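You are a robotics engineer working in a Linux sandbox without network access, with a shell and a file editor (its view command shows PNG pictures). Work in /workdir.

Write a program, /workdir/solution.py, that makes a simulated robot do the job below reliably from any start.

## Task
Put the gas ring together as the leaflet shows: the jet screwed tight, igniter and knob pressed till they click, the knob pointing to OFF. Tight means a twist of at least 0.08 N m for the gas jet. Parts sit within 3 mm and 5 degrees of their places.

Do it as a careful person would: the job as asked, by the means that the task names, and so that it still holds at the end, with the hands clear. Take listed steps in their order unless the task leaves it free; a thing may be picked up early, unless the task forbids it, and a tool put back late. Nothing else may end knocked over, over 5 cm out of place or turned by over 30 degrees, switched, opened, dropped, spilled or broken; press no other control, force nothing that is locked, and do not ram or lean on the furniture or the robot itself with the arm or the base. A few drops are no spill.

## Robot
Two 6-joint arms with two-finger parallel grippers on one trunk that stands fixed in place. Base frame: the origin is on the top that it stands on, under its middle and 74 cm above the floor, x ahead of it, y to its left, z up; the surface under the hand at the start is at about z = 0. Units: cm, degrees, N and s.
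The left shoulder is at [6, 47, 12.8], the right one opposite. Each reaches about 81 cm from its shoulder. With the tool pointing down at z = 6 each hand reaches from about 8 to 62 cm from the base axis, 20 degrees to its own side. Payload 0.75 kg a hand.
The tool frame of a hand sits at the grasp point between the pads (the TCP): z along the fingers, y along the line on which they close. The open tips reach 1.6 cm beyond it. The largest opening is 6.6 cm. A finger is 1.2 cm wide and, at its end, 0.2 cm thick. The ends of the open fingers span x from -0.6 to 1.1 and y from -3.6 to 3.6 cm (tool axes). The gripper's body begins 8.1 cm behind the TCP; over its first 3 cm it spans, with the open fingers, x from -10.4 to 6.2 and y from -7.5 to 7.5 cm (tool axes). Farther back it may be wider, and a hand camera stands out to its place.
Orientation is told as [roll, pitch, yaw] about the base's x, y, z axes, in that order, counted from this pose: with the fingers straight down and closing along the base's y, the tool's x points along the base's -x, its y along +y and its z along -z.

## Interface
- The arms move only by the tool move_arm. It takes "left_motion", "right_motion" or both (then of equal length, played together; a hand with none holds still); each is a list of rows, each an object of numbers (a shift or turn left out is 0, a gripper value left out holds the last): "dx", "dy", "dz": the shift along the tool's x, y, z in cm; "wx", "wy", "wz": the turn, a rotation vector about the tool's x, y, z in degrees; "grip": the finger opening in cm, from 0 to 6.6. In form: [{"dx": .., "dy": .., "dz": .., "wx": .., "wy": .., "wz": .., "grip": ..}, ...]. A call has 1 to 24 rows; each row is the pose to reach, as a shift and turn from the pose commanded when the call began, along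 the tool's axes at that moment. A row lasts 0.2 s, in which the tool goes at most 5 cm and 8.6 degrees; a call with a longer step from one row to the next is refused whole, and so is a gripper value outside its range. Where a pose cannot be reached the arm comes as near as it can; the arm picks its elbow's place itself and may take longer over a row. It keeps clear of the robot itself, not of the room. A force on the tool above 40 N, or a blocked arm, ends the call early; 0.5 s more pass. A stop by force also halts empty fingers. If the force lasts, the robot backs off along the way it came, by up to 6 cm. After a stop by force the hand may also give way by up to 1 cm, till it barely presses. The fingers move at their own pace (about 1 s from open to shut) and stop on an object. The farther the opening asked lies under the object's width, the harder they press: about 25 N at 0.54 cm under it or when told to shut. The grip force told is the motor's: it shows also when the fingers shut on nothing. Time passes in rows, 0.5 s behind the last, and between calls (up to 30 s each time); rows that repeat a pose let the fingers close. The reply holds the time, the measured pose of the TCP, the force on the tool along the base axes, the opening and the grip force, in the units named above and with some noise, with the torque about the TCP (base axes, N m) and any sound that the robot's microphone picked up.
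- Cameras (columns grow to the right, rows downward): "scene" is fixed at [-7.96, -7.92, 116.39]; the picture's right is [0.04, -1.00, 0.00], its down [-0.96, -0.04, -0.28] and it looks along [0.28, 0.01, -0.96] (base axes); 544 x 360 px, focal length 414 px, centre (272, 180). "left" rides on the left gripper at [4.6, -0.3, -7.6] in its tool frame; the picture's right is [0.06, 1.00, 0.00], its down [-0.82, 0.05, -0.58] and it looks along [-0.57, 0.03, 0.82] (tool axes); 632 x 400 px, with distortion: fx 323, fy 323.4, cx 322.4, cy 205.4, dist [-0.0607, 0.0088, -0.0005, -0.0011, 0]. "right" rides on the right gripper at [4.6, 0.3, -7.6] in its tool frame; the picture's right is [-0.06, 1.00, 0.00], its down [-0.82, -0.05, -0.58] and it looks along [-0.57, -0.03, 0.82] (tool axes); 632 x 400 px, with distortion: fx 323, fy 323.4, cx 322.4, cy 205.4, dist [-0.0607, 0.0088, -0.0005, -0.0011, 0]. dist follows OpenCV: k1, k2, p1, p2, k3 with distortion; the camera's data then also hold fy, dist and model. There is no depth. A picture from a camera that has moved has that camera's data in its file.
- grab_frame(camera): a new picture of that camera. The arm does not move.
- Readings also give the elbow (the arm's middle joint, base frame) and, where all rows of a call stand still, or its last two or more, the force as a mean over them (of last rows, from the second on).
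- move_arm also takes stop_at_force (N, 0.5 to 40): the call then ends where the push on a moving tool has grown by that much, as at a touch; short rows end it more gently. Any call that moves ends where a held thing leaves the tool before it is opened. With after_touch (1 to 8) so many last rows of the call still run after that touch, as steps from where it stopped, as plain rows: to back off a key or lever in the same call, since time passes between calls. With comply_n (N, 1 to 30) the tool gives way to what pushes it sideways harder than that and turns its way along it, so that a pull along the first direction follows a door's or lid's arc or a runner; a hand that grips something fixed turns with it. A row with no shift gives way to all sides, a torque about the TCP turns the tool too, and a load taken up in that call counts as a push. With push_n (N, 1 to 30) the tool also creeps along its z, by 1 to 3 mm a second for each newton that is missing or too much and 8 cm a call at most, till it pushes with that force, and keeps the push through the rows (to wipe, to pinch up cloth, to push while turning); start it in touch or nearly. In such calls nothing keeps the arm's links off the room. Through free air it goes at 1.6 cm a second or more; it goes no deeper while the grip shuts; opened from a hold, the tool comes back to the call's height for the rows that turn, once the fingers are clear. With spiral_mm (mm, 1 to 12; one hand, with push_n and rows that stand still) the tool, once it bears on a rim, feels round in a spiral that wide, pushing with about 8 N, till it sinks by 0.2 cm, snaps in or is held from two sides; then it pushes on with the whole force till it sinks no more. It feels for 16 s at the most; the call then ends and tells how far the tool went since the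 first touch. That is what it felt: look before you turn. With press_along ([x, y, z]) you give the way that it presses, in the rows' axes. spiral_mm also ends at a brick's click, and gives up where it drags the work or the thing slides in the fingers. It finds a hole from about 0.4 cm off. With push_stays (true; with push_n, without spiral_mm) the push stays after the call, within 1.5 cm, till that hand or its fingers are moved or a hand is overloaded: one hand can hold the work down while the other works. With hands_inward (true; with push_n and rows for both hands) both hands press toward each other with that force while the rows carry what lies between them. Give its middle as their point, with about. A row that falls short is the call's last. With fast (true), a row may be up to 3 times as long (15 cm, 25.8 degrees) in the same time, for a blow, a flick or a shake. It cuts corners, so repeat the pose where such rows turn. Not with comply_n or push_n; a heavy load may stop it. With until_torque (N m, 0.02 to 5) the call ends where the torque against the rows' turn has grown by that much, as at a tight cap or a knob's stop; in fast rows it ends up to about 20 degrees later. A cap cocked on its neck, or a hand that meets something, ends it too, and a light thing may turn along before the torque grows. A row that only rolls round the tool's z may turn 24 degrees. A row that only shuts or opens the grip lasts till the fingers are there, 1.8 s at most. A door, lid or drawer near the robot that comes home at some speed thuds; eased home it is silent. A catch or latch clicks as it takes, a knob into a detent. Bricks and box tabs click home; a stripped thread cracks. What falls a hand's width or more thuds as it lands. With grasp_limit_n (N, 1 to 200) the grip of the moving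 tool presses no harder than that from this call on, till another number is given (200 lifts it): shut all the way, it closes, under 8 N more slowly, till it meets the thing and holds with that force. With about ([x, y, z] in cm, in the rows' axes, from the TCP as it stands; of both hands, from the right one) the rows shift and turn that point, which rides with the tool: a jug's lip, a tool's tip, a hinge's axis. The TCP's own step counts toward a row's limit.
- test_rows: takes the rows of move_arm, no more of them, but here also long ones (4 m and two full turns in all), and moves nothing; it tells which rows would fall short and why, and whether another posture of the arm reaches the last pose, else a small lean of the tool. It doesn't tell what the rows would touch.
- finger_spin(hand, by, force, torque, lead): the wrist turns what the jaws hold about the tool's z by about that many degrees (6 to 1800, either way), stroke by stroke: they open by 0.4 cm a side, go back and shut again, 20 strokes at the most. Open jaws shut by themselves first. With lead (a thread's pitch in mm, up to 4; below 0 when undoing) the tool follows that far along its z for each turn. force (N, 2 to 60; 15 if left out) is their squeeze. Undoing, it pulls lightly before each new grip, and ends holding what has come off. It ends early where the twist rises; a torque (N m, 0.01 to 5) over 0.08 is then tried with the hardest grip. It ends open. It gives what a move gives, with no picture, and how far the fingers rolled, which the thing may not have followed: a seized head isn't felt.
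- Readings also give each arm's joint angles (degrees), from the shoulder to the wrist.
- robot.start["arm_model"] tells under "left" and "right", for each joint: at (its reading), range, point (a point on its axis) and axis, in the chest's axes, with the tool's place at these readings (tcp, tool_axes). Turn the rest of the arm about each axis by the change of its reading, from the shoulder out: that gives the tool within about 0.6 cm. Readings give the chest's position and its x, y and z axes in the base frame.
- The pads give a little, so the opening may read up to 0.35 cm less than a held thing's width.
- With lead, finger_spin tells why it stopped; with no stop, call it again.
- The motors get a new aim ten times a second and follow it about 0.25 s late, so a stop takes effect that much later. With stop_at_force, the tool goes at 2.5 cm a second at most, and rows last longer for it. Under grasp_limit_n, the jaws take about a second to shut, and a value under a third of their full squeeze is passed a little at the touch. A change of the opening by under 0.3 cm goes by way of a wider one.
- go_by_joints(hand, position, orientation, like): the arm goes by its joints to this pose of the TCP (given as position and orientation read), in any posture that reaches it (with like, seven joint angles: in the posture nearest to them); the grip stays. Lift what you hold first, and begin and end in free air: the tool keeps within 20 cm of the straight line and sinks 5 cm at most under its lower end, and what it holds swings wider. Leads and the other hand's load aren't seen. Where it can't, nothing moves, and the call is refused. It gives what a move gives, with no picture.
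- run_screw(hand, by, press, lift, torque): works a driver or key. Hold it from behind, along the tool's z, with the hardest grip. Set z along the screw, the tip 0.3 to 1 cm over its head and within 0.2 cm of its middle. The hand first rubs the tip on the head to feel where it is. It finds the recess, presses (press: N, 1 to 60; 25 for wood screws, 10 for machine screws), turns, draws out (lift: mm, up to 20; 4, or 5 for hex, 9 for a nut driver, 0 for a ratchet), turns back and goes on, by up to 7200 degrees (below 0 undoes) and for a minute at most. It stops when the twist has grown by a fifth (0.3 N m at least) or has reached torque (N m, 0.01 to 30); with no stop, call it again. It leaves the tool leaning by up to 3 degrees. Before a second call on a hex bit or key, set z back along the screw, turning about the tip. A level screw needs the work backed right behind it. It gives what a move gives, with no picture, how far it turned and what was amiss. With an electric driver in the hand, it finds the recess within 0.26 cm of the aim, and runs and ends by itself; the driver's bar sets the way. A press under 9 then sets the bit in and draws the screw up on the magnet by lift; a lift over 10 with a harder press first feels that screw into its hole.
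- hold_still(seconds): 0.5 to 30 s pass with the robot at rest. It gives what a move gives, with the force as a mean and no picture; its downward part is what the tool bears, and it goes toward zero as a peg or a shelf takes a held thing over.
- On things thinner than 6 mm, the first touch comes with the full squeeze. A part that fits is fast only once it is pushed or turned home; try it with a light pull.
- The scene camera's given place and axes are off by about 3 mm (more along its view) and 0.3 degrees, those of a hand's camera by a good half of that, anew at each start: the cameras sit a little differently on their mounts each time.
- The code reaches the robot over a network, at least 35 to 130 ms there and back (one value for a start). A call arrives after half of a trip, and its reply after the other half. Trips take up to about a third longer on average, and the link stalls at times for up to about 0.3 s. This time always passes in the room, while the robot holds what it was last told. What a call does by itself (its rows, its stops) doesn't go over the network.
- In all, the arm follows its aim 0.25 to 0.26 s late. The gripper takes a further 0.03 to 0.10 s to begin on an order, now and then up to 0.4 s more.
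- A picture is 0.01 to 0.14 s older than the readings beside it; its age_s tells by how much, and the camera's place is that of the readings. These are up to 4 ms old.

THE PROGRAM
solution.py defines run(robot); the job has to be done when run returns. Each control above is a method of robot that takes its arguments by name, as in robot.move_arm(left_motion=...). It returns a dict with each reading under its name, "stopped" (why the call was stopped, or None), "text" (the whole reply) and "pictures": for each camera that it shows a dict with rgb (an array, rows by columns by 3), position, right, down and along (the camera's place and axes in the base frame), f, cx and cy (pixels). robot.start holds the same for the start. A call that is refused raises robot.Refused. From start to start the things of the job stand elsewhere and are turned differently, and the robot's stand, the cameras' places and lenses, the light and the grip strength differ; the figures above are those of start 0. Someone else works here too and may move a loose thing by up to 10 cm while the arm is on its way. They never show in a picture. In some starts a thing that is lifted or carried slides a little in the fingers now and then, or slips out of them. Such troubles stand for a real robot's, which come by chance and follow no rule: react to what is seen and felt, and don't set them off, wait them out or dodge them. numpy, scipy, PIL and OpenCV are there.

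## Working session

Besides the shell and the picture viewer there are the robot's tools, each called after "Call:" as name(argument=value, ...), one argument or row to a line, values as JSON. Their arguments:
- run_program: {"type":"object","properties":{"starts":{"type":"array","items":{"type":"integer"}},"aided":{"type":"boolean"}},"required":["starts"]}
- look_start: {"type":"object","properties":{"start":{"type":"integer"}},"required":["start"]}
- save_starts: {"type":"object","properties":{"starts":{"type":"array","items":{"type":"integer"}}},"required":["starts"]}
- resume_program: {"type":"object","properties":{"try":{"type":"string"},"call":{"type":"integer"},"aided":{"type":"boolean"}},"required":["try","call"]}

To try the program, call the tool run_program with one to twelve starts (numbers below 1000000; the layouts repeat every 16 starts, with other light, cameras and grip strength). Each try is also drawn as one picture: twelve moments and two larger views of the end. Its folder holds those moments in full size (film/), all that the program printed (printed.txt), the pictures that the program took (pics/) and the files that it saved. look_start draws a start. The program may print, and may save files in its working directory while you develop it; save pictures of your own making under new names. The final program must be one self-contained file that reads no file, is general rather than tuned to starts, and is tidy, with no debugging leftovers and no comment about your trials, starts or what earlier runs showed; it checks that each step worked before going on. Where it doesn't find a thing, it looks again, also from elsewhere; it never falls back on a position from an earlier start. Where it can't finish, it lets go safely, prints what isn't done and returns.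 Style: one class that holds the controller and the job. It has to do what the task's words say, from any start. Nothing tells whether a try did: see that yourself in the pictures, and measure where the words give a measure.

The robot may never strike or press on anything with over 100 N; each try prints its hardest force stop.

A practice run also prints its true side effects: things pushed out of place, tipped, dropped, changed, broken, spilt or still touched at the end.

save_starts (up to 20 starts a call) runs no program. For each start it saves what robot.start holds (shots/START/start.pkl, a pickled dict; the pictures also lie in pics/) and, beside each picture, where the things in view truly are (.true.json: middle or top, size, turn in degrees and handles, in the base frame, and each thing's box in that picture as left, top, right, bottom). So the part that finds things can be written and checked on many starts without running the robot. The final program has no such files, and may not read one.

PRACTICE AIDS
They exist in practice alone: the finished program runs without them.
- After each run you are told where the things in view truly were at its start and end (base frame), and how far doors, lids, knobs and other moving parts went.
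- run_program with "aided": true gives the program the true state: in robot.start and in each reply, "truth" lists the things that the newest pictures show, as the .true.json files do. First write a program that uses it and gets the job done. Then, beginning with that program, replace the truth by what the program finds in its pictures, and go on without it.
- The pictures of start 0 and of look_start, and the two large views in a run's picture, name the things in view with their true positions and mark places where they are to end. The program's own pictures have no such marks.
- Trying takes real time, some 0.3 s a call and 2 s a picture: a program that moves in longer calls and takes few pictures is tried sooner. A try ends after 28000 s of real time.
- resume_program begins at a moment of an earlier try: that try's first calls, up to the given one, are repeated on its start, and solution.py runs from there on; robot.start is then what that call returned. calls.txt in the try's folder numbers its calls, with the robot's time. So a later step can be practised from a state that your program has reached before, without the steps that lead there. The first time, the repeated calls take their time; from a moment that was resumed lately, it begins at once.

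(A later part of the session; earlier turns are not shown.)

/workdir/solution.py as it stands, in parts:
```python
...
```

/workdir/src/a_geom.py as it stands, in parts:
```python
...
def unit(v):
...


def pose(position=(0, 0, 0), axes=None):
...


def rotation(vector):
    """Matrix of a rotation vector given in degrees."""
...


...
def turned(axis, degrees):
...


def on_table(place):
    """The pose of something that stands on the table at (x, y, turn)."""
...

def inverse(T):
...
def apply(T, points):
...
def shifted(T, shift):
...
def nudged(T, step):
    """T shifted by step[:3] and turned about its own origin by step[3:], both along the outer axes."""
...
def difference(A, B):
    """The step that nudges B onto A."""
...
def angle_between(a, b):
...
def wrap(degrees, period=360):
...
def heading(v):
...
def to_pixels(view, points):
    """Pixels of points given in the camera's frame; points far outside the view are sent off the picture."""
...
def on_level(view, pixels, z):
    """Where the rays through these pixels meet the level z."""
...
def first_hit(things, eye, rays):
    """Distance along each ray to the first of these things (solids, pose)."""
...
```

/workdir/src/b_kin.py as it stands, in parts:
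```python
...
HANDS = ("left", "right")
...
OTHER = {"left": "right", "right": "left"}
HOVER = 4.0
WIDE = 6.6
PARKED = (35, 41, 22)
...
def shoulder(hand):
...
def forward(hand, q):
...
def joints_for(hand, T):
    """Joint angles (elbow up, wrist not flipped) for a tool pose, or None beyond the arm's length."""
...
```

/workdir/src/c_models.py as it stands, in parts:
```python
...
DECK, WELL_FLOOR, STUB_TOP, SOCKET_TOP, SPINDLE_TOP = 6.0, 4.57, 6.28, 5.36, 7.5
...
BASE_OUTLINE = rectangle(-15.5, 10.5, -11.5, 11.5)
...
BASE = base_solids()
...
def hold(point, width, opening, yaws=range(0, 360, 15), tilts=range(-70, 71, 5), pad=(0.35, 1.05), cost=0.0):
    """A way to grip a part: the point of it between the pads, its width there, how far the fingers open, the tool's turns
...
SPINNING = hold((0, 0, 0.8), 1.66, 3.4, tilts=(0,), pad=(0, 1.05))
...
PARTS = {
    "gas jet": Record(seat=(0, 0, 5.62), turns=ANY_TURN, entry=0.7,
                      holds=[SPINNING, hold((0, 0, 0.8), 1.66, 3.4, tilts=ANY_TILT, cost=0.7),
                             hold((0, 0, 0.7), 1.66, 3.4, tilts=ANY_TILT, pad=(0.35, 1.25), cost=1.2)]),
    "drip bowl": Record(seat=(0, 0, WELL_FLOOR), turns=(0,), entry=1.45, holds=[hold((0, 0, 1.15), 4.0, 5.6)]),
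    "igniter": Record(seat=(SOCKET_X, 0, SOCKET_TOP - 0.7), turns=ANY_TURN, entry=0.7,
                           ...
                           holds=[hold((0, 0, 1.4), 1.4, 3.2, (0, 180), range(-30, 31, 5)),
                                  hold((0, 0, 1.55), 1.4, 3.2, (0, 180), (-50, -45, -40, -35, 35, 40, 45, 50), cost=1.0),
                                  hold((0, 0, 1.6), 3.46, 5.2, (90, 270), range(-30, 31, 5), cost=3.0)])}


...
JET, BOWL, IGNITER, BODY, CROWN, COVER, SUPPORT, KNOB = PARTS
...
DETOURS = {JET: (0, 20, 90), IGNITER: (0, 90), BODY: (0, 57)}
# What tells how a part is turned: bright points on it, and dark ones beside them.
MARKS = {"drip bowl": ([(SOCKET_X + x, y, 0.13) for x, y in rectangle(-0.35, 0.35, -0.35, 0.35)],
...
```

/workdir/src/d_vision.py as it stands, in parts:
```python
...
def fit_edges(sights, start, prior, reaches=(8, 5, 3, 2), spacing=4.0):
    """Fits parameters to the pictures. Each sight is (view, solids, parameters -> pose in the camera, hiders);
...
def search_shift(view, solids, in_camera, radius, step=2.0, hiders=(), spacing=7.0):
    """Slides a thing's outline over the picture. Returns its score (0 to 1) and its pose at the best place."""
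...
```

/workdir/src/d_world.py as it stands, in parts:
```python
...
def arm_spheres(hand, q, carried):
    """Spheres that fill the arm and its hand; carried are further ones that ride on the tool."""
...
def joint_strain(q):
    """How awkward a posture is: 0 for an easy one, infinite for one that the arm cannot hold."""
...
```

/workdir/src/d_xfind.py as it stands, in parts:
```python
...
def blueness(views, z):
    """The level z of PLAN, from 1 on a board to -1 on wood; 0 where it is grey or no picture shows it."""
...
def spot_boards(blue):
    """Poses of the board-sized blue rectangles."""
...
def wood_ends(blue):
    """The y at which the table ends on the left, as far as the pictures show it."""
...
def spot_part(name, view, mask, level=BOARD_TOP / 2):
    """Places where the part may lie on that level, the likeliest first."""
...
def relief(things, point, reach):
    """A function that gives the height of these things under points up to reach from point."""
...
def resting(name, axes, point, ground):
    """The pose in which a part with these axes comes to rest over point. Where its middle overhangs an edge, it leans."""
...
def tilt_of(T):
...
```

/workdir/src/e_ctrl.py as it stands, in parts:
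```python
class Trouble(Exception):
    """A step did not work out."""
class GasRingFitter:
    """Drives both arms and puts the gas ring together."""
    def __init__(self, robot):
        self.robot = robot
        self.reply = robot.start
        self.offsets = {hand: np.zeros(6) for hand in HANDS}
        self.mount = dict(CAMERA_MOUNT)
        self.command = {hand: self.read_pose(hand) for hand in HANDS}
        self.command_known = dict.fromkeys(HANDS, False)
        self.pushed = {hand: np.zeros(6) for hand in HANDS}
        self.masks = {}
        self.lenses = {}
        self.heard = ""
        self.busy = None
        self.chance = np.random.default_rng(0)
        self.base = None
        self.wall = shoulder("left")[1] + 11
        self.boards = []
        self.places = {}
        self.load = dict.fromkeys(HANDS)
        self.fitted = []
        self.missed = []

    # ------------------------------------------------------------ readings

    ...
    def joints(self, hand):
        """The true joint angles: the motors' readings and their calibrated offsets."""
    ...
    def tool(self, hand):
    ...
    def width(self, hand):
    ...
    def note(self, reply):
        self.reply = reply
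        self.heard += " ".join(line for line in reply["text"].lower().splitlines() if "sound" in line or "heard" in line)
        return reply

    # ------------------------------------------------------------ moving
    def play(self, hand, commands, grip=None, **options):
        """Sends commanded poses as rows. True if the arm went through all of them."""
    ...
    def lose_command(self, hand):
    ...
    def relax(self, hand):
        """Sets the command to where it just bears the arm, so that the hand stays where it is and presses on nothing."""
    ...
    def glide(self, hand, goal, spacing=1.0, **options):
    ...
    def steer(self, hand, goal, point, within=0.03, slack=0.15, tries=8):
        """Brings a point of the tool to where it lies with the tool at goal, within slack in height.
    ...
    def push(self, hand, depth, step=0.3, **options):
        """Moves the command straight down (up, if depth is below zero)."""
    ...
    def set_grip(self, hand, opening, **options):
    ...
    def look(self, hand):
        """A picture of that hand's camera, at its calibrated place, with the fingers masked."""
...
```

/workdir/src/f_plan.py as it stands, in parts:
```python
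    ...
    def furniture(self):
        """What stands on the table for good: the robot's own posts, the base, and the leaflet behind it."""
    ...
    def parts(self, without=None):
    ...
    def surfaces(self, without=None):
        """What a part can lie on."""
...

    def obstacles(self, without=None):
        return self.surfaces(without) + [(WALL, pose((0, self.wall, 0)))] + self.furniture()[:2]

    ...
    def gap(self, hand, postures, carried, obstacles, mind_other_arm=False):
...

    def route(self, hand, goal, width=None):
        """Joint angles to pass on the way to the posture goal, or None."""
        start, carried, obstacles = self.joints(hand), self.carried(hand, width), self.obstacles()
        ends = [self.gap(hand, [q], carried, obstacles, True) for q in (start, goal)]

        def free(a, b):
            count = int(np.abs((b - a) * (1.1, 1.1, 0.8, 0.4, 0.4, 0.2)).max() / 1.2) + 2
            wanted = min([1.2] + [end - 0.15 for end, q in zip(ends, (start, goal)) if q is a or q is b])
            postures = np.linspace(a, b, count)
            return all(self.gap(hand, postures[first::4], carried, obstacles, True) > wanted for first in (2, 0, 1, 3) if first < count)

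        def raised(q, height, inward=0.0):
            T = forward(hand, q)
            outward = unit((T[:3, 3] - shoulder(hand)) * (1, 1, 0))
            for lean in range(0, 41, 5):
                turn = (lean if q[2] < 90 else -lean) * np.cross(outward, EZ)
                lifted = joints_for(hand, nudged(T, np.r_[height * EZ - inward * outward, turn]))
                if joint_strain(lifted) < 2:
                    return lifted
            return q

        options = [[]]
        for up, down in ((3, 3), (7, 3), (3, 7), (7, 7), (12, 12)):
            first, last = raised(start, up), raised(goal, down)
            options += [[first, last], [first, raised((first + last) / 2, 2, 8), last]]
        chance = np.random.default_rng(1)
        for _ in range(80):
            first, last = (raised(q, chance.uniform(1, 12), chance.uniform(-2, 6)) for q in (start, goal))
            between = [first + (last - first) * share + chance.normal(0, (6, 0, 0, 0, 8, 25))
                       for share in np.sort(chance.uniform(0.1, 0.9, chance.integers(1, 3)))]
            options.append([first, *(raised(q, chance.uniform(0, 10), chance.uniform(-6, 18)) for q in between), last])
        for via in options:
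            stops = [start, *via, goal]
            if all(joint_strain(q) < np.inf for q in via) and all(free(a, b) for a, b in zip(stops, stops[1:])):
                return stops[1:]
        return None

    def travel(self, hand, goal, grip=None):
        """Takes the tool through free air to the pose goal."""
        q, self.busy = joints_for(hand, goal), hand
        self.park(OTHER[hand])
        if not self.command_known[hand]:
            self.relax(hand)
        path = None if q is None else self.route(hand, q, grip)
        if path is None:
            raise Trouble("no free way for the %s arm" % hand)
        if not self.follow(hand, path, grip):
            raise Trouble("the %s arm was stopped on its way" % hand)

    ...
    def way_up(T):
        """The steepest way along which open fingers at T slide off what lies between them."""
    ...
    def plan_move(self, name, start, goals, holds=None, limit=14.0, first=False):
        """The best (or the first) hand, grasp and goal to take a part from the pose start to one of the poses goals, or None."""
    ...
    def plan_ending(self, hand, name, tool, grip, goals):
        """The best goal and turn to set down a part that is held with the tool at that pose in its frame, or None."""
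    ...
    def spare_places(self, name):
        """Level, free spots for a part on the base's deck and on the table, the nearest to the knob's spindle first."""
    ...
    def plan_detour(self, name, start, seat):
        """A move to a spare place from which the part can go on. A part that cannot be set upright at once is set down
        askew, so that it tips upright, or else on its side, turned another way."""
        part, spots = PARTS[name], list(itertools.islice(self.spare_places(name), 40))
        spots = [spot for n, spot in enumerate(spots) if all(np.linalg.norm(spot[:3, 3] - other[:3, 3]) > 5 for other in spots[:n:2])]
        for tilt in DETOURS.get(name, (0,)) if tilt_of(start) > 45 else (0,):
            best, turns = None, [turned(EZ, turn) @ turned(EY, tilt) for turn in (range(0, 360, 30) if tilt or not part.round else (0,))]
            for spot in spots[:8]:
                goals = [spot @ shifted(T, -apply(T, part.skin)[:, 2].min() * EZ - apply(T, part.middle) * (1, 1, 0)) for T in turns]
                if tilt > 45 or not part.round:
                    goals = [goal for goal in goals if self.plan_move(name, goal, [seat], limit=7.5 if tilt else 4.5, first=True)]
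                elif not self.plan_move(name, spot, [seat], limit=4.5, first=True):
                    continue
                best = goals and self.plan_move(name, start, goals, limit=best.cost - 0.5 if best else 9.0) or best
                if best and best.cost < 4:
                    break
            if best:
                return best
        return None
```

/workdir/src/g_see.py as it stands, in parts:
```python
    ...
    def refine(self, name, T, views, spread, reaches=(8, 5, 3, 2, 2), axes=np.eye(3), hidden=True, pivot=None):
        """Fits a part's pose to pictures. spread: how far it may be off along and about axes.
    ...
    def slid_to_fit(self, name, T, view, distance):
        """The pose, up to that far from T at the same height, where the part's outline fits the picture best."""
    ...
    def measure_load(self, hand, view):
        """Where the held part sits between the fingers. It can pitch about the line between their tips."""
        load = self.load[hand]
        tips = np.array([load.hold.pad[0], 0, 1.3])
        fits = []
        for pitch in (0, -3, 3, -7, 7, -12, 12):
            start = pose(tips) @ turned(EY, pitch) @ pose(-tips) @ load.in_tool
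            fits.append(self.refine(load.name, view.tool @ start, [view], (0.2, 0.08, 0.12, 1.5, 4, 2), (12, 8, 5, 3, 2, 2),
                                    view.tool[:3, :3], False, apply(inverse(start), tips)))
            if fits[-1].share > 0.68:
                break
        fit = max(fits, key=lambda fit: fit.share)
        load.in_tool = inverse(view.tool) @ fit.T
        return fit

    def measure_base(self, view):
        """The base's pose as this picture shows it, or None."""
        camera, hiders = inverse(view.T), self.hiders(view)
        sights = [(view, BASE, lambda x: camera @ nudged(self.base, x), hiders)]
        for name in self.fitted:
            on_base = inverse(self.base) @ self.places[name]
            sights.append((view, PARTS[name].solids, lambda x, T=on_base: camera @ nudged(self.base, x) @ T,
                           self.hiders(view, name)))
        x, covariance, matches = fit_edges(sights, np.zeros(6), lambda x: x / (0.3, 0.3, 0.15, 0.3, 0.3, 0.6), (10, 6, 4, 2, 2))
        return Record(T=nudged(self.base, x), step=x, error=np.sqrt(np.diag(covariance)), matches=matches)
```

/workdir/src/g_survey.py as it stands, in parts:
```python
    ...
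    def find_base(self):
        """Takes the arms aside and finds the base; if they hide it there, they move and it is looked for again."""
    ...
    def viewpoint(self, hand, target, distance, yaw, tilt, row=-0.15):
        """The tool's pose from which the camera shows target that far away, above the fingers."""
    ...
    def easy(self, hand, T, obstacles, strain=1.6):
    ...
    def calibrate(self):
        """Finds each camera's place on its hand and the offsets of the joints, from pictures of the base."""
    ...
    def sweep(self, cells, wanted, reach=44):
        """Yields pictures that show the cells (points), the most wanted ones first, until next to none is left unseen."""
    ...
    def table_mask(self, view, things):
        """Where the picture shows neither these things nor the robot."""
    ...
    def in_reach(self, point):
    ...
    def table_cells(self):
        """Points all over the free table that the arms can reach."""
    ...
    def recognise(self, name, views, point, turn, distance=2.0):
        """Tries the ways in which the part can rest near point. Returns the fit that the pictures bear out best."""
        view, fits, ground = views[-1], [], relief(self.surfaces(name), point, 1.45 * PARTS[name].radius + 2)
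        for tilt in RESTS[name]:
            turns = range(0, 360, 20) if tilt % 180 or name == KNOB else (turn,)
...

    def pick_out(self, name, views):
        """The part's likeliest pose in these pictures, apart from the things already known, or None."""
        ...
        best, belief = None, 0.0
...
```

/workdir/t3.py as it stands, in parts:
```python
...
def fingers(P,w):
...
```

```bash
cd /workdir; ls runs/024*/ | head -30; cat runs/024*/solution.py 2>/dev/null | head -40; cat t35.py; cat t37.py; cat ds.py; tail -5 $(ls -d runs/024* | head -1)/calls.txt | cut -c1-200; nproc; free -g
```

```text
runs/024_start19/:
calls.txt
data.pkl
film
film.png
log.txt
pics
printed.txt
solution.py

runs/024_start23/:
calls.txt
data.pkl
film
film.png
log.txt
pics
printed.txt
solution.py

runs/024_start24/:
calls.txt
data.pkl
film
film.png
log.txt
pics
printed.txt
solution.py

import sys; sys.path.insert(0,'/workdir')
from exp import *
def run(robot):
    s=X(robot)
    try:
        s.find_base(); s.log('scene',difference(s.base,s.true_base()),time.time()-s.t0)
        s.tag='calib'; s.calibrate(); s.log('calib',difference(s.base,s.true_base()),min(round(b.match.share,2) for b in s.base_sightings),time.time()-s.t0)
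        s.tag='survey'; c=s.table_cells()
        for v in itertools.islice(s.sweep(c,np.ones(len(c))),10): pass
        s.log(time.time()-s.t0)
    finally: s.save()
import sys; sys.path.insert(0,'/workdir')
from exp import *
def run(robot):
    s=X(robot)
    try:
        s.find_base(); s.log('scene',difference(s.base,s.true_base()),time.time()-s.t0)
        s.tag='calib'; s.calibrate(); s.log('calib',difference(s.base,s.true_base()),min(round(b.match.share,2) for b in s.base_sightings),time.time()-s.t0)
        s.tag='survey'; c=s.table_cells()
        for v in itertools.islice(s.sweep(c,np.ones(len(c))),10): pass
        s.log(time.time()-s.t0)
    finally: s.save()
import sys; sys.path.insert(0,'/workdir')
from exp import *
def run(robot):
    s=X(robot)
    try:
        s.find_base(); s.log('scene',difference(s.base,s.true_base()),time.time()-s.t0)
        s.tag='calib'; s.calibrate(); s.log('calib',difference(s.base,s.true_base()),min(round(b.match.share,2) for b in s.base_sightings),time.time()-s.t0)
        s.tag='survey'; c=s.table_cells()
        for v in itertools.islice(s.sweep(c,np.ones(len(c))),10): pass
        s.log(time.time()-s.t0)
    finally: s.save()
import sys; sys.path.insert(0,'/workdir')
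from exp import *
def run(robot):
    s=X(robot)
    try:
        s.find_base(); s.log('scene',difference(s.base,s.true_base()),time.time()-s.t0)
        s.tag='calib'; s.calibrate(); s.log('calib',difference(s.base,s.true_base()),min(round(b.match.share,2) for b in s.base_sightings),time.time()-s.t0)
from ds import *
ORDER=('pan support','drip bowl','flame crown','burner cover','burner body','control knob','gas jet','igniter')
for run,s,V,T in datasets():
    S=V[:10]; s.boards=spot_boards(blueness(S,1.0)); t=time.time(); out=[]
    for k in ORDER:
        s.trace=[]; f=s.pick_out(k,S)
        def ok(f): return k in T and f.quality>0 and np.linalg.norm(apply(f.T,PARTS[k].middle)[:2]-T[k]['centre'][:2])<2
        fl=max([(round(g.quality*sp.score,2),round(sp.score,2)) for _,sp,g in s.trace if not ok(g)],default=None)
        vis=max([visible(s,v,T[k],k,v.table) for v in S]) if k in T else 0
        if f is None: out.append(f'{k[-5:]}:NONE vis{vis:.1f}'); continue
        sc=[sp.score for _,sp,g in s.trace if g is f][0]
        if ok(f): s.places[k]=f.T
        out.append(f"{k[-5:]}:{'' if ok(f) else 'WRONG vis%.1f '%vis}{sc:.2f}*{f.quality:.2f}"+(f" T{tilt_of(f.T):.0f}/{T[k]['tilt']}" if ok(f) and max(tilt_of(f.T),T[k]['tilt'])>4 else '')+(f" z{apply(f.T,PARTS[k].middle)[2]-T[k]['centre'][2]:.1f}" if ok(f) and abs(apply(f.T,PARTS[k].middle)[2]-T[k]['centre'][2])>.35 else '')+(f" y{wrap(heading(f.T[:2,0])-T[k]['yaw']-90):.0f}" if ok(f) and k in MARKS else '')+(f' F{fl[0]}' if fl and ok(f) else ''))
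    print(run[-2:],' | '.join(out),round(time.time()-t))
from ds import *
rng=np.random.default_rng(0)
for f in sorted(glob.glob('runs/005*/data.pkl')):
    d=pickle.load(open(f,'rb')); s=GasRingFitter(Fake(0)); s.base=d['base']; s.mount=d['mount']; s.offsets=d['offsets']; T=d['truth']; st=int(f.split('start')[1].split('/')[0])
    L=pickle.load(open('layouts.pkl','rb'))[st]; s.boards=[tboard(L[k]) for k in ('blue board','blue boardL')]
    for k in PARTS:
        V=[s.place_view(unpack(v)) for v in d['views'] if v['tag']==k]
        if len(V)<2: continue
        out=[]; t=time.time()
        for i in range(min(3,len(V)-1)):
            g=s.recognise(k,V[i:i+2],np.array(T[k]['centre'])+np.r_[rng.normal(0,.5,2),0],T[k]['yaw']+90+3*(k=='pan support'))
            e=apply(g.T,PARTS[k].middle)-T[k]['centre']
            out.append(f"q{g.quality:.2f} T{tilt_of(g.T):.0f} {np.round(e,1)}"+(f" y{wrap(heading(g.T[:2,0])-T[k]['yaw']-90):.0f}" if k in MARKS else ''))
        print(st,k[-5:],'T',T[k]['tilt'],'d',round(np.linalg.norm(V[0].T[:3,3]-T[k]['centre'])),' | '.join(out),round((time.time()-t)/3,1))
from dev import *
from t17 import Fake
def datasets(pattern='runs/02[34]*/data.pkl',tags=('survey',)):
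    for f in sorted(glob.glob(pattern)):
        d=pickle.load(open(f,'rb')); s=GasRingFitter(Fake(0)); s.base=d['base']; s.mount=d['mount']; s.offsets=d['offsets']
        V=[unpack(v) for v in d['views'] if v['tag'] in tags]
        for v in V:
            if not hasattr(v,'postures'): v.postures=v.qs
            s.place_view(v); v.table=s.table_mask(v,s.furniture())
        yield f.split('/')[1],s,V,d['truth']
def visible(s,v,t,k,mask):
    c=np.array(t['centre']); r=PARTS[k].radius+.2
    P=np.array([c+r*np.array([np.cos(a),np.sin(a),0]) for a in np.arange(12)*np.pi/6]); d=c-v.T[:3,3]
    return (sample(mask,project(v,P))>.99).mean()*(np.linalg.norm(d)<46)*(d[2]<-.55*np.linalg.norm(d))
def tpose(k,t): return pose(t['centre'],rotation(EZ*(t['yaw']+90)))@pose((0,0,-PARTS[k].height/2))
def tboard(t): return on_table((*t['centre'][:2],t['yaw']+90))
def tbase(T): c=T['gas ring base']; return on_table((c['centre'][0],c['centre'][1],c['yaw']+90))@pose((1.7,0,0))
40 63.2 s move_arm
41 63.3 s grab_frame
42 68.9 s move_arm
43 69.7 s move_arm
44 69.7 s grab_frame
2
               total        used        free      shared  buff/cache   available
Mem:               3           0           3           0           0           3
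Swap:              0           0           0
```

```bash
cd /workdir; cp -r src src_bak1; python - <<'E'
import re
def sub(path,old,new,count=1):
    s=open(path).read(); assert old in s,(path,old); open(path,'w').write(s.replace(old,new,count))
# models
sub('src/c_models.py','''                                  hold((0, 0, 1.55), 1.4, 3.2, (0, 180), (-50, -45, -40, -35, 35, 40, 45, 50), cost=1.0),
                                  hold((0, 0, 1.6), 3.46, 5.2, (90, 270), range(-30, 31, 5), cost=3.0)])}
''','''                                  hold((0, 0, 1.55), 1.4, 3.2, (0, 180), (-50, -45, -40, -35, 35, 40, 45, 50), cost=1.0)])}
''')
sub('src/c_models.py','''# What tells how a part is turned''','''# Further grips that serve only to take a part to a better place.
DETOUR_HOLDS = {IGNITER: [hold((0, 0, 1.8), 1.0, 2.8, tilts=range(-125, 126, 5), pad=(0.35, 1.25))],
                KNOB: [hold((0, 0, 1.6), 3.46, 5.2, (90, 270), range(-30, 31, 5), cost=2.0)]}
# How far above its seat a part rests before it is screwed or pressed home.
LOOSE = {JET: 0.38, IGNITER: 0.1, KNOB: 0.1}
CLICKING = (IGNITER, KNOB)
# The part that guides another into its seat.
GUIDES = {BODY: BOWL, CROWN: BODY, COVER: CROWN}
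# What tells how a part is turned''')
sub('src/f_plan.py','''best = goals and self.plan_move(name, start, goals, limit=best.cost - 0.5 if best else 9.0) or best''',
'''best = goals and self.plan_move(name, start, goals, holds, best.cost - 0.5 if best else 9.0) or best''')
sub('src/f_plan.py','''        for tilt in DETOURS.get(''','''        holds = part.holds + DETOUR_HOLDS.get(name, [])
        for tilt in DETOURS.get(''')
sub('src/b_kin.py','HOVER = 4.0\n','HOVER, CRUISE = 4.0, 7.5\n')
s=open('src/f_plan.py').read()
a=s.index('    def route('); b=s.index('    def travel(')
s=s[:a]+'''    def route(self, hand, goal, width=None):
        """Joint angles to pass on the way to the posture goal, or None. Where it can, the way leads above all loose parts."""
        start, carried, obstacles = self.joints(hand), self.carried(hand, width), self.obstacles()
        ends = [self.gap(hand, [q], carried, obstacles, True) for q in (start, goal)]

        def lowest(q):
            spheres = arm_spheres(hand, q, carried)
            return (spheres[:, 2] - spheres[:, 3]).min()

        def free(a, b, floor):
            count = int(np.abs((b - a) * (1.1, 1.1, 0.8, 0.4, 0.4, 0.2)).max() / 1.2) + 2
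            wanted = min([1.2] + [end - 0.15 for end, q in zip(ends, (start, goal)) if q is a or q is b])
            postures = np.linspace(a, b, count)
            return (all(lowest(q) > floor for q in postures[::3])
                    and all(self.gap(hand, postures[first::4], carried, obstacles, True) > wanted for first in (2, 0, 1, 3) if first < count))

        def raised(q, height, inward=0.0):
            T = forward(hand, q)
            outward = unit((T[:3, 3] - shoulder(hand)) * (1, 1, 0))
            for lean in range(0, 41, 5):
                turn = (lean if q[2] < 90 else -lean) * np.cross(outward, EZ)
                lifted = joints_for(hand, nudged(T, np.r_[height * EZ - inward * outward, turn]))
                if joint_strain(lifted) < max(2, joint_strain(q)):
                    return lifted
            return q

        def options():
            yield []
            lifts = [max(CRUISE - lowest(q), 0) for q in (start, goal)]
            for more in ((0, 0), (3, 3), (7, 3), (3, 7), (7, 7), (12, 12)):
                first, last = (raised(q, lift + extra) for q, lift, extra in zip((start, goal), lifts, more))
                yield [first, last]
                yield [first, raised((first + last) / 2, 2, 8), last]
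            chance = np.random.default_rng(1)
            for _ in range(80):
                first, last = (raised(q, chance.uniform(1, 12), chance.uniform(-2, 6)) for q in (start, goal))
                between = [first + (last - first) * share + chance.normal(0, (6, 0, 0, 0, 8, 25))
                           for share in np.sort(chance.uniform(0.1, 0.9, chance.integers(1, 3)))]
                yield [first, *(raised(q, chance.uniform(0, 10), chance.uniform(-6, 18)) for q in between), last]

        for floor in (CRUISE - 1.2, -np.inf):
            for via in options():
                stops = [start, *via, goal]
                floors = [-np.inf, *[floor] * (len(via) - 1), -np.inf] if via else [floor]
                if all(joint_strain(q) < np.inf for q in via) and all(free(*leg) for leg in zip(stops, stops[1:], floors)):
                    return stops[1:]
        return None

'''+s[b:]
open('src/f_plan.py','w').write(s)

sub('src/e_ctrl.py','''        self.missed = []
''','''        self.clicked = set()
        self.missed = []
''')
sub('src/e_ctrl.py','''        self.heard += " ".join(line for line in reply["text"].lower().splitlines() if "sound" in line or "heard" in line)
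        return reply
''','''        self.heard += " ".join(line for line in reply["text"].lower().splitlines() if "heard" in line)
        for hand, load in self.load.items():
            if load and ("left the tool" in reply["text"] or self.width(hand) < 0.45 * load.hold.width):
                point = apply(self.tool(hand) @ load.in_tool, PARTS[load.name].middle)
                self.load[hand], self.places[load.name] = None, self.rested(load.name, point)
                self.lose_command(hand)
                raise Trouble("the %s slipped out of the fingers" % load.name)
        return reply
''')
sub('src/f_plan.py','''    def obstacles(self, without=None):''','''    def ground(self, name, point):
        return relief(self.surfaces(name), point, 1.45 * PARTS[name].radius + 2)

    def rested(self, name, point):
        """The pose of the part if it stands under point."""
        return resting(name, np.eye(3), point, self.ground(name, point))

    def obstacles(self, without=None):''')
sub('src/g_survey.py','''        view, fits, ground = views[-1], [], relief(self.surfaces(name), point, 1.45 * PARTS[name].radius + 2)''',
'''        view, fits, ground = views[-1], [], self.ground(name, point)''')
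s=open('src/g_survey.py').read()
a=s.index('    def pick_out(')
s=s[:a]+'''    def pick_out(self, name, views, refuted=()):
        """The part's likeliest pose in these pictures, apart from the things already known and from refuted points."""
        searches = [(self.furniture() + self.parts(name), BOARD_TOP / 2)]
        spots = [spot for view in views for things, level in searches for spot in spot_part(name, view, self.table_mask(view, things), level)]
        spots = [spot for spot in spots if self.in_reach(spot.point) and all(np.linalg.norm((spot.point - point)[:2]) > 1.5 for point in refuted)]
        best = Record(T=None, belief=0.0)
        for spot in sorted(spots, key=lambda spot: -spot.score)[:6]:
            if spot.score > max(best.belief, 0.4):
                fit = self.recognise(name, [spot.view], spot.point, spot.turn)
                if fit.quality * spot.score > best.belief:
                    best = Record(T=fit.T, belief=fit.quality * spot.score)
        return best

    def survey(self):
        """Looks over the whole table for the boards, the wall and the parts, the most striking ones first."""
        cells = self.table_cells()
        views = list(self.sweep(cells, np.ones(len(cells))))
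        for view in views:
            view.table = self.table_mask(view, self.furniture())
        self.boards = spot_boards(blueness(views, BOARD_TOP))
        self.wall = wood_ends(blueness(views, 0))
        for name in (SUPPORT, BOWL, CROWN, COVER, BODY, KNOB, JET, IGNITER):
            found = self.pick_out(name, views)
            if found.belief > 0.25:
                self.places[name] = found.T

    def close_views(self, name, point):
        """Two pictures of what lies at point, from near by and from different sides."""
        obstacles, things, options = self.obstacles(), self.furniture() + self.parts(name), []
        for hand, yaw, tilt, farther in itertools.product(HANDS, range(-180, 180, 30), range(-45, 31, 15), (0, 4, 9)):
            T = self.viewpoint(hand, point, 13 + 1.2 * PARTS[name].radius + farther, yaw, tilt)
            q, eye = joints_for(hand, T), apply(T, self.mount[hand][:3, 3])
            way = unit(eye - point)
            if joint_strain(q) < 2.5 and way[2] > 0.55:
                options.append(Record(hand=hand, T=T, q=q, eye=eye, way=way,
                                      cost=joint_strain(q) + 0.25 * farther + 6 * (way[2] - 0.85) ** 2))
        around = point + np.array([(0, 0, 0), *(0.9 * PARTS[name].radius * rotation(a * EZ)[0] for a in range(0, 360, 60))])
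        views, taken = [], []
        for _ in range(2):
            def cost(option):
                return (option.cost + np.abs(option.q - self.joints(option.hand)).max() / 120 + (0.4 + 2 * len(taken)) * (option.hand != self.busy))

            def suits(option):
                hidden = first_hit(things, option.eye, unit(around - option.eye)) < np.linalg.norm(around - option.eye, axis=1) - 1.0
                return hidden.sum() < 2 and self.easy(option.hand, option.T, obstacles, 2.5)

            fresh = [option for option in options if all(angle_between(option.way, other.way) > 30 for other in taken)]
            best = next((option for option in sorted(fresh, key=cost) if suits(option)), None)
            if best:
                self.travel(best.hand, best.T, WIDE)
                views.append(self.look(best.hand))
                taken.append(best)
        return views

    def search(self, name, around, refuted):
        """Looks over the table for the part, beginning around that point. Returns its likeliest pose, or None."""
        cells, best = self.table_cells(), Record(T=None, belief=0.12)
        near = np.zeros(len(cells)) if around is None else np.linalg.norm((cells - around)[:, :2], axis=1) < 13
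        for wanted in (near, np.ones(len(cells))):
            for view in self.sweep(cells, wanted, 34 if wanted is near else 38) if wanted.any() else ():
                best = max(best, self.pick_out(name, [view], refuted), key=lambda found: found.belief)
                if best.belief > 0.36:
                    break
            if best.belief > 0.25:
                break
        return best.T

    def examine(self, name, guess, views):
        """The part's pose near guess, as close pictures show it, or None."""
        part = PARTS[name]
        fit = self.refine(name, self.slid_to_fit(name, guess, views[-1], 1.2)[1], views, (0.5, 0.5, 0.3, 5, 5, 10))
        if not self.over_base(guess) or fit.quality < 0.6:
            fresh = self.recognise(name, views, apply(guess, part.middle), heading(guess[:2, 0]))
            fit = max(fit, fresh, key=lambda fit: fit.quality)
        return fit.T if fit.quality > 0.45 else None

    def locate(self, name):
        """Finds the part and measures its pose from near by."""
        guess, refuted = self.places.get(name), []
        around = None if guess is None else apply(guess, PARTS[name].middle)
        for _ in range(7):
            if guess is None:
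                guess = self.search(name, around, refuted)
            if guess is None:
                refuted = []
                continue
            point = apply(guess, PARTS[name].middle)
            self.places[name] = guess
            views = self.close_views(name, point)
            T = self.examine(name, guess, views) if views else None
            if T is not None:
                self.places[name] = T
                if self.over_base(T):
                    self.inspect(name, views)
                return
            refuted.append(point)
            found = self.pick_out(name, views, refuted)
            guess = found.T if found.belief > 0.25 else None
        raise Trouble("the %s was not found" % name)
'''
open('src/g_survey.py','w').write(s)

s=open('src/g_see.py').read()
a=s.index('    def measure_base(')
s=s[:a]+'''    def measure_base(self, view):
        """The base's pose as this picture shows it, or None. The base's known place follows, with the parts on it."""
        camera, hiders = inverse(view.T), self.hiders(view)
        on_base = {name: inverse(self.base) @ T for name, T in self.places.items() if self.over_base(T)}
        for radius in (0, 30, 70):
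            start = self.base
            if radius:
                found = search_shift(view, BASE, camera @ start, radius, radius / 15, hiders, 10)[1]
                middle = apply(start, (0, 0, DECK))
                start = shifted(start, on_level(view, to_pixels(view, apply(found, [(0, 0, DECK)])), DECK)[0] - middle)
            sights = [(view, BASE, lambda x: camera @ nudged(start, x), hiders)]
            sights += [(view, PARTS[name].solids, lambda x, T=on_base[name]: camera @ nudged(start, x) @ T, self.hiders(view, name))
                       for name in self.fitted if name in on_base]
            x, _, matches = fit_edges(sights, np.zeros(6), lambda x: x / (0.3, 0.3, 0.15, 0.3, 0.3, 0.6 + radius / 20), (10, 6, 4, 2, 2))
            if matches[0].share > 0.55 and matches[0].count > 30:
                seen = nudged(start, x)
                self.move_base(on_table((*apply(seen, (0, 0, DECK))[:2], heading(seen[:2, 0]))))
                return seen
        return None

    def move_base(self, T):
        for name, place in self.places.items():
            if self.over_base(place):
                self.places[name] = T @ inverse(self.base) @ place
        self.base = T

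    def over_base(self, T):
        x, y, z = apply(inverse(self.base), T[:3, 3])
        return z > 3.5 and cv2.pointPolygonTest(np.array(BASE_OUTLINE, np.float32), (float(x), float(y)), False) > 0

    def inspect(self, name, views):
        """Measures how a part lies on the base, against the base in the same picture."""
        on_base = inverse(self.base) @ self.places[name]
        seen = self.measure_base(views[-1])
        if seen is None:
            raise Trouble("the base does not show")
        fits = [self.refine(name, T, views, (0.25, 0.25, 0.25, 3, 3, 5))
                for T in (seen @ on_base, self.slid_to_fit(name, seen @ on_base, views[-1], 0.7)[1])]
        fit = max(fits, key=lambda fit: fit.quality)
        if fit.quality < 0.4:
            raise Trouble("the %s does not show where it was put" % name)
        self.places[name] = self.base @ inverse(seen) @ fit.T
'''
open('src/g_see.py','w').write(s)
E
cat > src/h_job.py <<'E'

    # ------------------------------------------------------------ taking and leaving parts

    def approach(self, name, plan, level=None):
        """Brings the open fingers round the part, and looks at it twice on the way.
        With level, the part is known to stand with these axes."""
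        hand, T = plan.hand, self.places[name] @ plan.tool
        up = self.way_up(T)
        self.travel(hand, shifted(T, HOVER * up), plan.hold.opening)
        for height, distance, tries in ((1.9, 1.3, 3), (0, 0.4, 3)):
            view = self.look(hand)
            start = self.slid_to_fit(name, self.places[name], view, distance)[1]
            fit = self.refine(name, start, [view], (0.3, 0.3, 0.12, *[0.1 if level else 2] * 2, 3))
            if fit.quality < 0.4:
                raise Trouble("the %s is not where it was" % name)
            self.places[name] = fit.T
            T = fit.T @ plan.tool
            if not self.glide(hand, shifted(T, height * up), 0.5 if height == 0 else 1.0) or self.tool(hand)[2, 3] > T[2, 3] + height + 0.45:
                raise Trouble("the %s hand met something on its way down" % hand)
            self.steer(hand, shifted(T, height * up), plan.hold.pad, 0.08, 0.12 if height == 0 else 0.4, tries)

    def pick(self, name, plan):
        """Grips the part, lifts it and sees how it sits in the fingers."""
        hand, grip = plan.hand, plan.hold
        self.approach(name, plan)
        self.missed.append((hand, self.tool(hand)[:3, 1]))
        if abs(self.set_grip(hand, 0) + 0.13 - grip.width) > 0.3 + 0.02 * grip.width:
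            self.set_grip(hand, grip.opening)
            raise Trouble("the fingers did not close on the %s" % name)
        origin = self.places.pop(name)
        in_tool = inverse(self.tool(hand)) @ origin
        in_tool[1, 3] -= apply(in_tool @ plan.tool, grip.pad)[1]
        self.load[hand] = Record(name=name, hold=grip, in_tool=in_tool, origin=origin)
        self.clicked.discard(name)
        if not self.glide(hand, shifted(self.tool(hand), 3 * EZ)):
            raise Trouble("the %s did not come up" % name)
        self.measure_load(hand, self.look(hand))

    def lower(self, hand, goal):
        """Goes down to the tool pose goal in short steps. Returns how far above it the hand has come to rest."""
        def above():
            return self.tool(hand)[2, 3] - goal[2, 3]

        aim = max(above() - 0.65, -0.15)
        going = self.glide(hand, shifted(goal, aim * EZ), 0.3)
        while going and above() - aim < 0.33 and aim > -0.1:
            step = min(0.35, aim + 0.15)
            going, aim = self.push(hand, step), aim - step
        return above()

    def withdraw(self, hand, height=3.5):
        """Takes the hand up and off what lies between its fingers."""
        if self.command_known[hand]:
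            self.glide(hand, shifted(self.tool(hand), height * self.way_up(self.tool(hand))))
        else:
            self.push(hand, -height - 0.5, 1.0)
            self.relax(hand)

    def release(self, hand):
        if self.command_known[hand]:
            self.relax(hand)
        load, self.load[hand] = self.load[hand], None
        self.places[load.name] = self.tool(hand) @ load.in_tool
        self.set_grip(hand, min(load.hold.width + 0.8, WIDE))
        self.withdraw(hand)

    def bring(self, hand, goals, height):
        """Carries the held part to that height over the best of the goals. Returns the pose that it is to have there."""
        load = self.load[hand]
        ending = self.plan_ending(hand, load.name, inverse(load.in_tool), load.hold, goals)
        if ending is None:
            raise Trouble("the %s cannot be set down as it is held" % load.name)
        self.travel(hand, shifted(ending.pose @ inverse(load.in_tool), height * EZ))
        return ending.pose

    def set_down(self, hand, goals):
        """Sets the held part down in a free place."""
        load, place = self.load[hand], self.bring(hand, goals, 2.8)
        self.measure_load(hand, self.look(hand))
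        goal = place @ inverse(load.in_tool)
        self.glide(hand, shifted(goal, 0.7 * EZ))
        self.lower(hand, shifted(goal, -0.6 * EZ))
        self.release(hand)

    # ------------------------------------------------------------ fitting parts

    def seat(self, name):
        return self.base @ pose(PARTS[name].seat)

    def offset(self, name, T=None):
        """How far the part is from its seat: sideways, in height, in tilt and in turn."""
        off = inverse(self.seat(name)) @ (self.places[name] if T is None else T)
        turn = 0 if PARTS[name].round else min(abs(wrap(heading(off[:2, 0]) - turn)) for turn in PARTS[name].turns)
        return Record(aside=np.linalg.norm(apply(off, PARTS[name].middle)[:2]), above=off[2, 3], tilt=tilt_of(off), turn=turn)

    def in_place(self, name):
        off = self.offset(name)
        if name in CLICKING:
            return name in self.clicked and off.aside < 0.3 and off.above < 0.35 and off.turn < 3.5
        return off.aside < 0.22 and off.above < LOOSE.get(name, 0) + 0.22 and off.tilt < (6 if name == JET else 3.5) and off.turn < 3.2

    def see_both(self, hand):
        """Measures the held part and the base in one picture. Returns the base's pose as it shows there."""
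        view = self.look(hand)
        self.measure_load(hand, view)
        seen = self.measure_base(view)
        if seen is None:
            raise Trouble("the base does not show")
        return seen

    def line_up(self, hand, on_base):
        """Steers the held part to just above the mouth of its seat. Returns the tool's pose with the part at on_base."""
        load, entry = self.load[hand], PARTS[self.load[hand].name].entry
        for height, within in ((0.65, 0.08), (0.3, 0.05), (0.3, 0.05)):
            target = self.see_both(hand) @ on_base
            goal, miss = target @ inverse(load.in_tool), difference(self.tool(hand) @ load.in_tool, target)
            if miss[2] > entry + height + 0.6 or np.linalg.norm(miss[3:5]) > 1.5 or np.linalg.norm(miss[:2]) > 0.5:
                self.glide(hand, shifted(goal, (entry + height + 0.2) * EZ))
            self.steer(hand, shifted(goal, (entry + height) * EZ), load.in_tool[:3, 3], within, 0.2)
            if height < 0.5 and np.linalg.norm(miss[:2]) < 0.3:
                break
        return goal

    def feel_for_seat(self, hand, force):
        """Lets the part, which bears on a rim, feel round for its way down."""
        down = -self.command[hand][2, :3]
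        self.play(hand, [self.command[hand]] * 2, push_n=force, spiral_mm=4, press_along=down.tolist())

    def press_home(self, hand, on_base):
        """Lowers the held part into its seat. True if it has clicked there, or is seen to sit."""
        load = self.load[hand]
        name, goal = load.name, shifted(self.line_up(hand, on_base), LOOSE.get(load.name, 0) * EZ)
        self.heard = ""
        if self.lower(hand, goal) > (0.15 if name == JET else 0.25) and "snap" not in self.heard:
            self.feel_for_seat(hand, 5)
        if name in CLICKING:
            for _ in range(5):
                if "snap" in self.heard or self.tool(hand)[2, 3] > goal[2, 3] + 0.35 or not self.push(hand, 0.25):
                    break
            if "snap" in self.heard:
                self.clicked.add(name)
            return name in self.clicked
        seen = self.see_both(hand)
        off = self.offset(name, self.base @ inverse(seen) @ self.tool(hand) @ load.in_tool)
        return off.aside < 0.35 and off.above < LOOSE.get(name, 0) + (0.18 if name == JET else 0.3)

    def insert(self, hand):
        """Carries the held part to the base and puts it into its seat."""
        name, entry = self.load[hand].name, PARTS[self.load[hand].name].entry
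        aim = self.seat(name)
        if name in GUIDES:
            aim = shifted(aim, 0.5 * (self.places[GUIDES[name]] - aim)[:3, 3] * (1, 1, 0))
        on_base = inverse(self.base) @ self.bring(hand, [aim], entry + 2.3)
        for _ in range(3):
            if self.press_home(hand, on_base):
                self.release(hand)
                self.inspect(name, [self.look(hand)])
                return
            self.withdraw(hand, entry + 1.0)
        raise Trouble("the %s does not go into its seat" % name)

    def carry(self, name):
        """Takes the part to its seat or, where one grip cannot do that, to a better place."""
        start, seat = self.places[name], self.seat(name)
        plan = self.plan_move(name, start, [seat], limit=8.5)
        detour = None if plan else self.plan_detour(name, start, seat)
        plan = plan or detour or self.plan_move(name, start, [seat], limit=18)
        if plan is None:
            raise Trouble("the %s cannot be gripped where it lies" % name)
        self.pick(name, plan)
        if detour:
            self.set_down(plan.hand, [plan.goal])
        else:
            self.insert(plan.hand)

    def screw_jet(self):
        """Turns the jet, which rests on its stub, until it holds against the twist twice. True if it is then seen to be down."""
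        self.places[JET] = shifted(self.seat(JET), np.clip(self.offset(JET).above, 0, LOOSE[JET]) * EZ)
        plan = self.plan_move(JET, self.places[JET], [self.places[JET]], [SPINNING], 25)
        if plan is None:
            raise Trouble("no hand can stand over the jet")
        self.approach(JET, plan, True)
        held = 0
        for _ in range(7):
            self.lose_command(plan.hand)
            text = self.note(self.robot.finger_spin(hand=plan.hand, by=200 if held else 720, force=20, torque=0.12, lead=1.0))["text"]
            self.lose_command(plan.hand)
            held = held + 1 if "rose to the torque" in text else 0
            if held == 2 or "on nothing" in text:
                break
        self.withdraw(plan.hand)
        self.places[JET] = self.seat(JET)
        self.inspect(JET, [self.look(plan.hand)])
        return held == 2 and self.offset(JET).above < 0.2

    # ------------------------------------------------------------ the job

    def attempt(self, step, *arguments):
        """Runs a step. Returns its result, or None if it ran into trouble."""
        try:
            return step(*arguments)
        except (Trouble, self.robot.Refused) as trouble:
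            self.trouble = str(trouble)
            return None

    def put_aside(self, hand):
        """Frees the hand: it puts what it holds back where it was, or in a spare place."""
        load = self.load[hand]
        self.attempt(self.withdraw, hand, 2.0)
        if self.load[hand] and not self.over_base(load.origin):
            self.attempt(self.set_down, hand, [load.origin])
        if self.load[hand]:
            turns = [turned(EZ, turn) for turn in range(0, 360, 360 if PARTS[load.name].round else 30)]
            self.attempt(self.set_down, hand, [spot @ T for spot in itertools.islice(self.spare_places(load.name), 12) for T in turns])
        if self.load[hand]:
            self.attempt(self.relax, hand)
            self.attempt(self.lower, hand, shifted(self.tool(hand), -self.tool(hand)[2, 3] * EZ))
        if self.load[hand]:
            self.attempt(self.release, hand)

    def recover(self):
        for hand in HANDS:
            if self.load[hand]:
                self.put_aside(hand)
            elif self.gap(hand, [self.joints(hand)], self.carried(hand), self.obstacles()) < 1.2:
                self.attempt(self.withdraw, hand)

    def try_part(self, name):
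        """One go at a step of the leaflet. True if the step is then done."""
        self.locate(name)
        if not self.in_place(name):
            self.carry(name)
        return self.in_place(name) and (name != JET or self.screw_jet())

    def assemble(self, name):
        self.missed = []
        for _ in range(10):
            if self.attempt(self.try_part, name):
                self.fitted.append(name)
                return True
            self.recover()
        return False

    def get_ready(self):
        self.find_base()
        self.calibrate()
        self.survey()
        return True

    def run(self):
        if any(self.attempt(self.get_ready) for _ in range(3)):
            all(self.assemble(name) for name in PARTS)
        for hand in HANDS:
            self.attempt(self.park, hand)
        undone = [name for name in PARTS if name not in self.fitted]
        print("Not fitted: %s (%s)." % (", ".join(undone), self.trouble) if undone else "The gas ring is put together.")
E
cat > src/z_run.py <<'E'


def run(robot):
    GasRingFitter(robot).run()
E
python - <<'E'
def sub(path,old,new,count=1):
    s=open(path).read(); assert old in s,(path,old); open(path,'w').write(s.replace(old,new,count))
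sub('/workdir/src/e_ctrl.py','''        self.missed = []
''','''        self.missed = []
        self.trouble = ""
''')
sub('/workdir/src/g_see.py','''        load.in_tool = inverse(view.tool) @ fit.T
''','''        if fit.quality < 0.3:
            raise Trouble("the %s does not show between the fingers" % load.name)
        load.in_tool = inverse(view.tool) @ fit.T
''')
E
(python t39.py 0 > /tmp/o0.txt 2>&1 &) ; python t39.py 1 2>&1 | tail; sleep 5; cat /tmp/o0.txt
```

```text
Traceback (most recent call last):
  File "/workdir/t39.py", line 14, in <module>
    out.append(f"{kind}{b.hand[0]}{b.tilt} h{PARTS[k].holds.index(b.hold) if 0 else [id(x) for x in PARTS[k].holds].index(id(b.hold))} c{b.cost:.1f}" if b else 'NONE')
                                                                                    ~~~~~~~~~~~~~~~~~~~~~~~~~~~~~~~~~~~~~^^^^^^^^^^^^
ValueError: 140082153486272 is not in list
```

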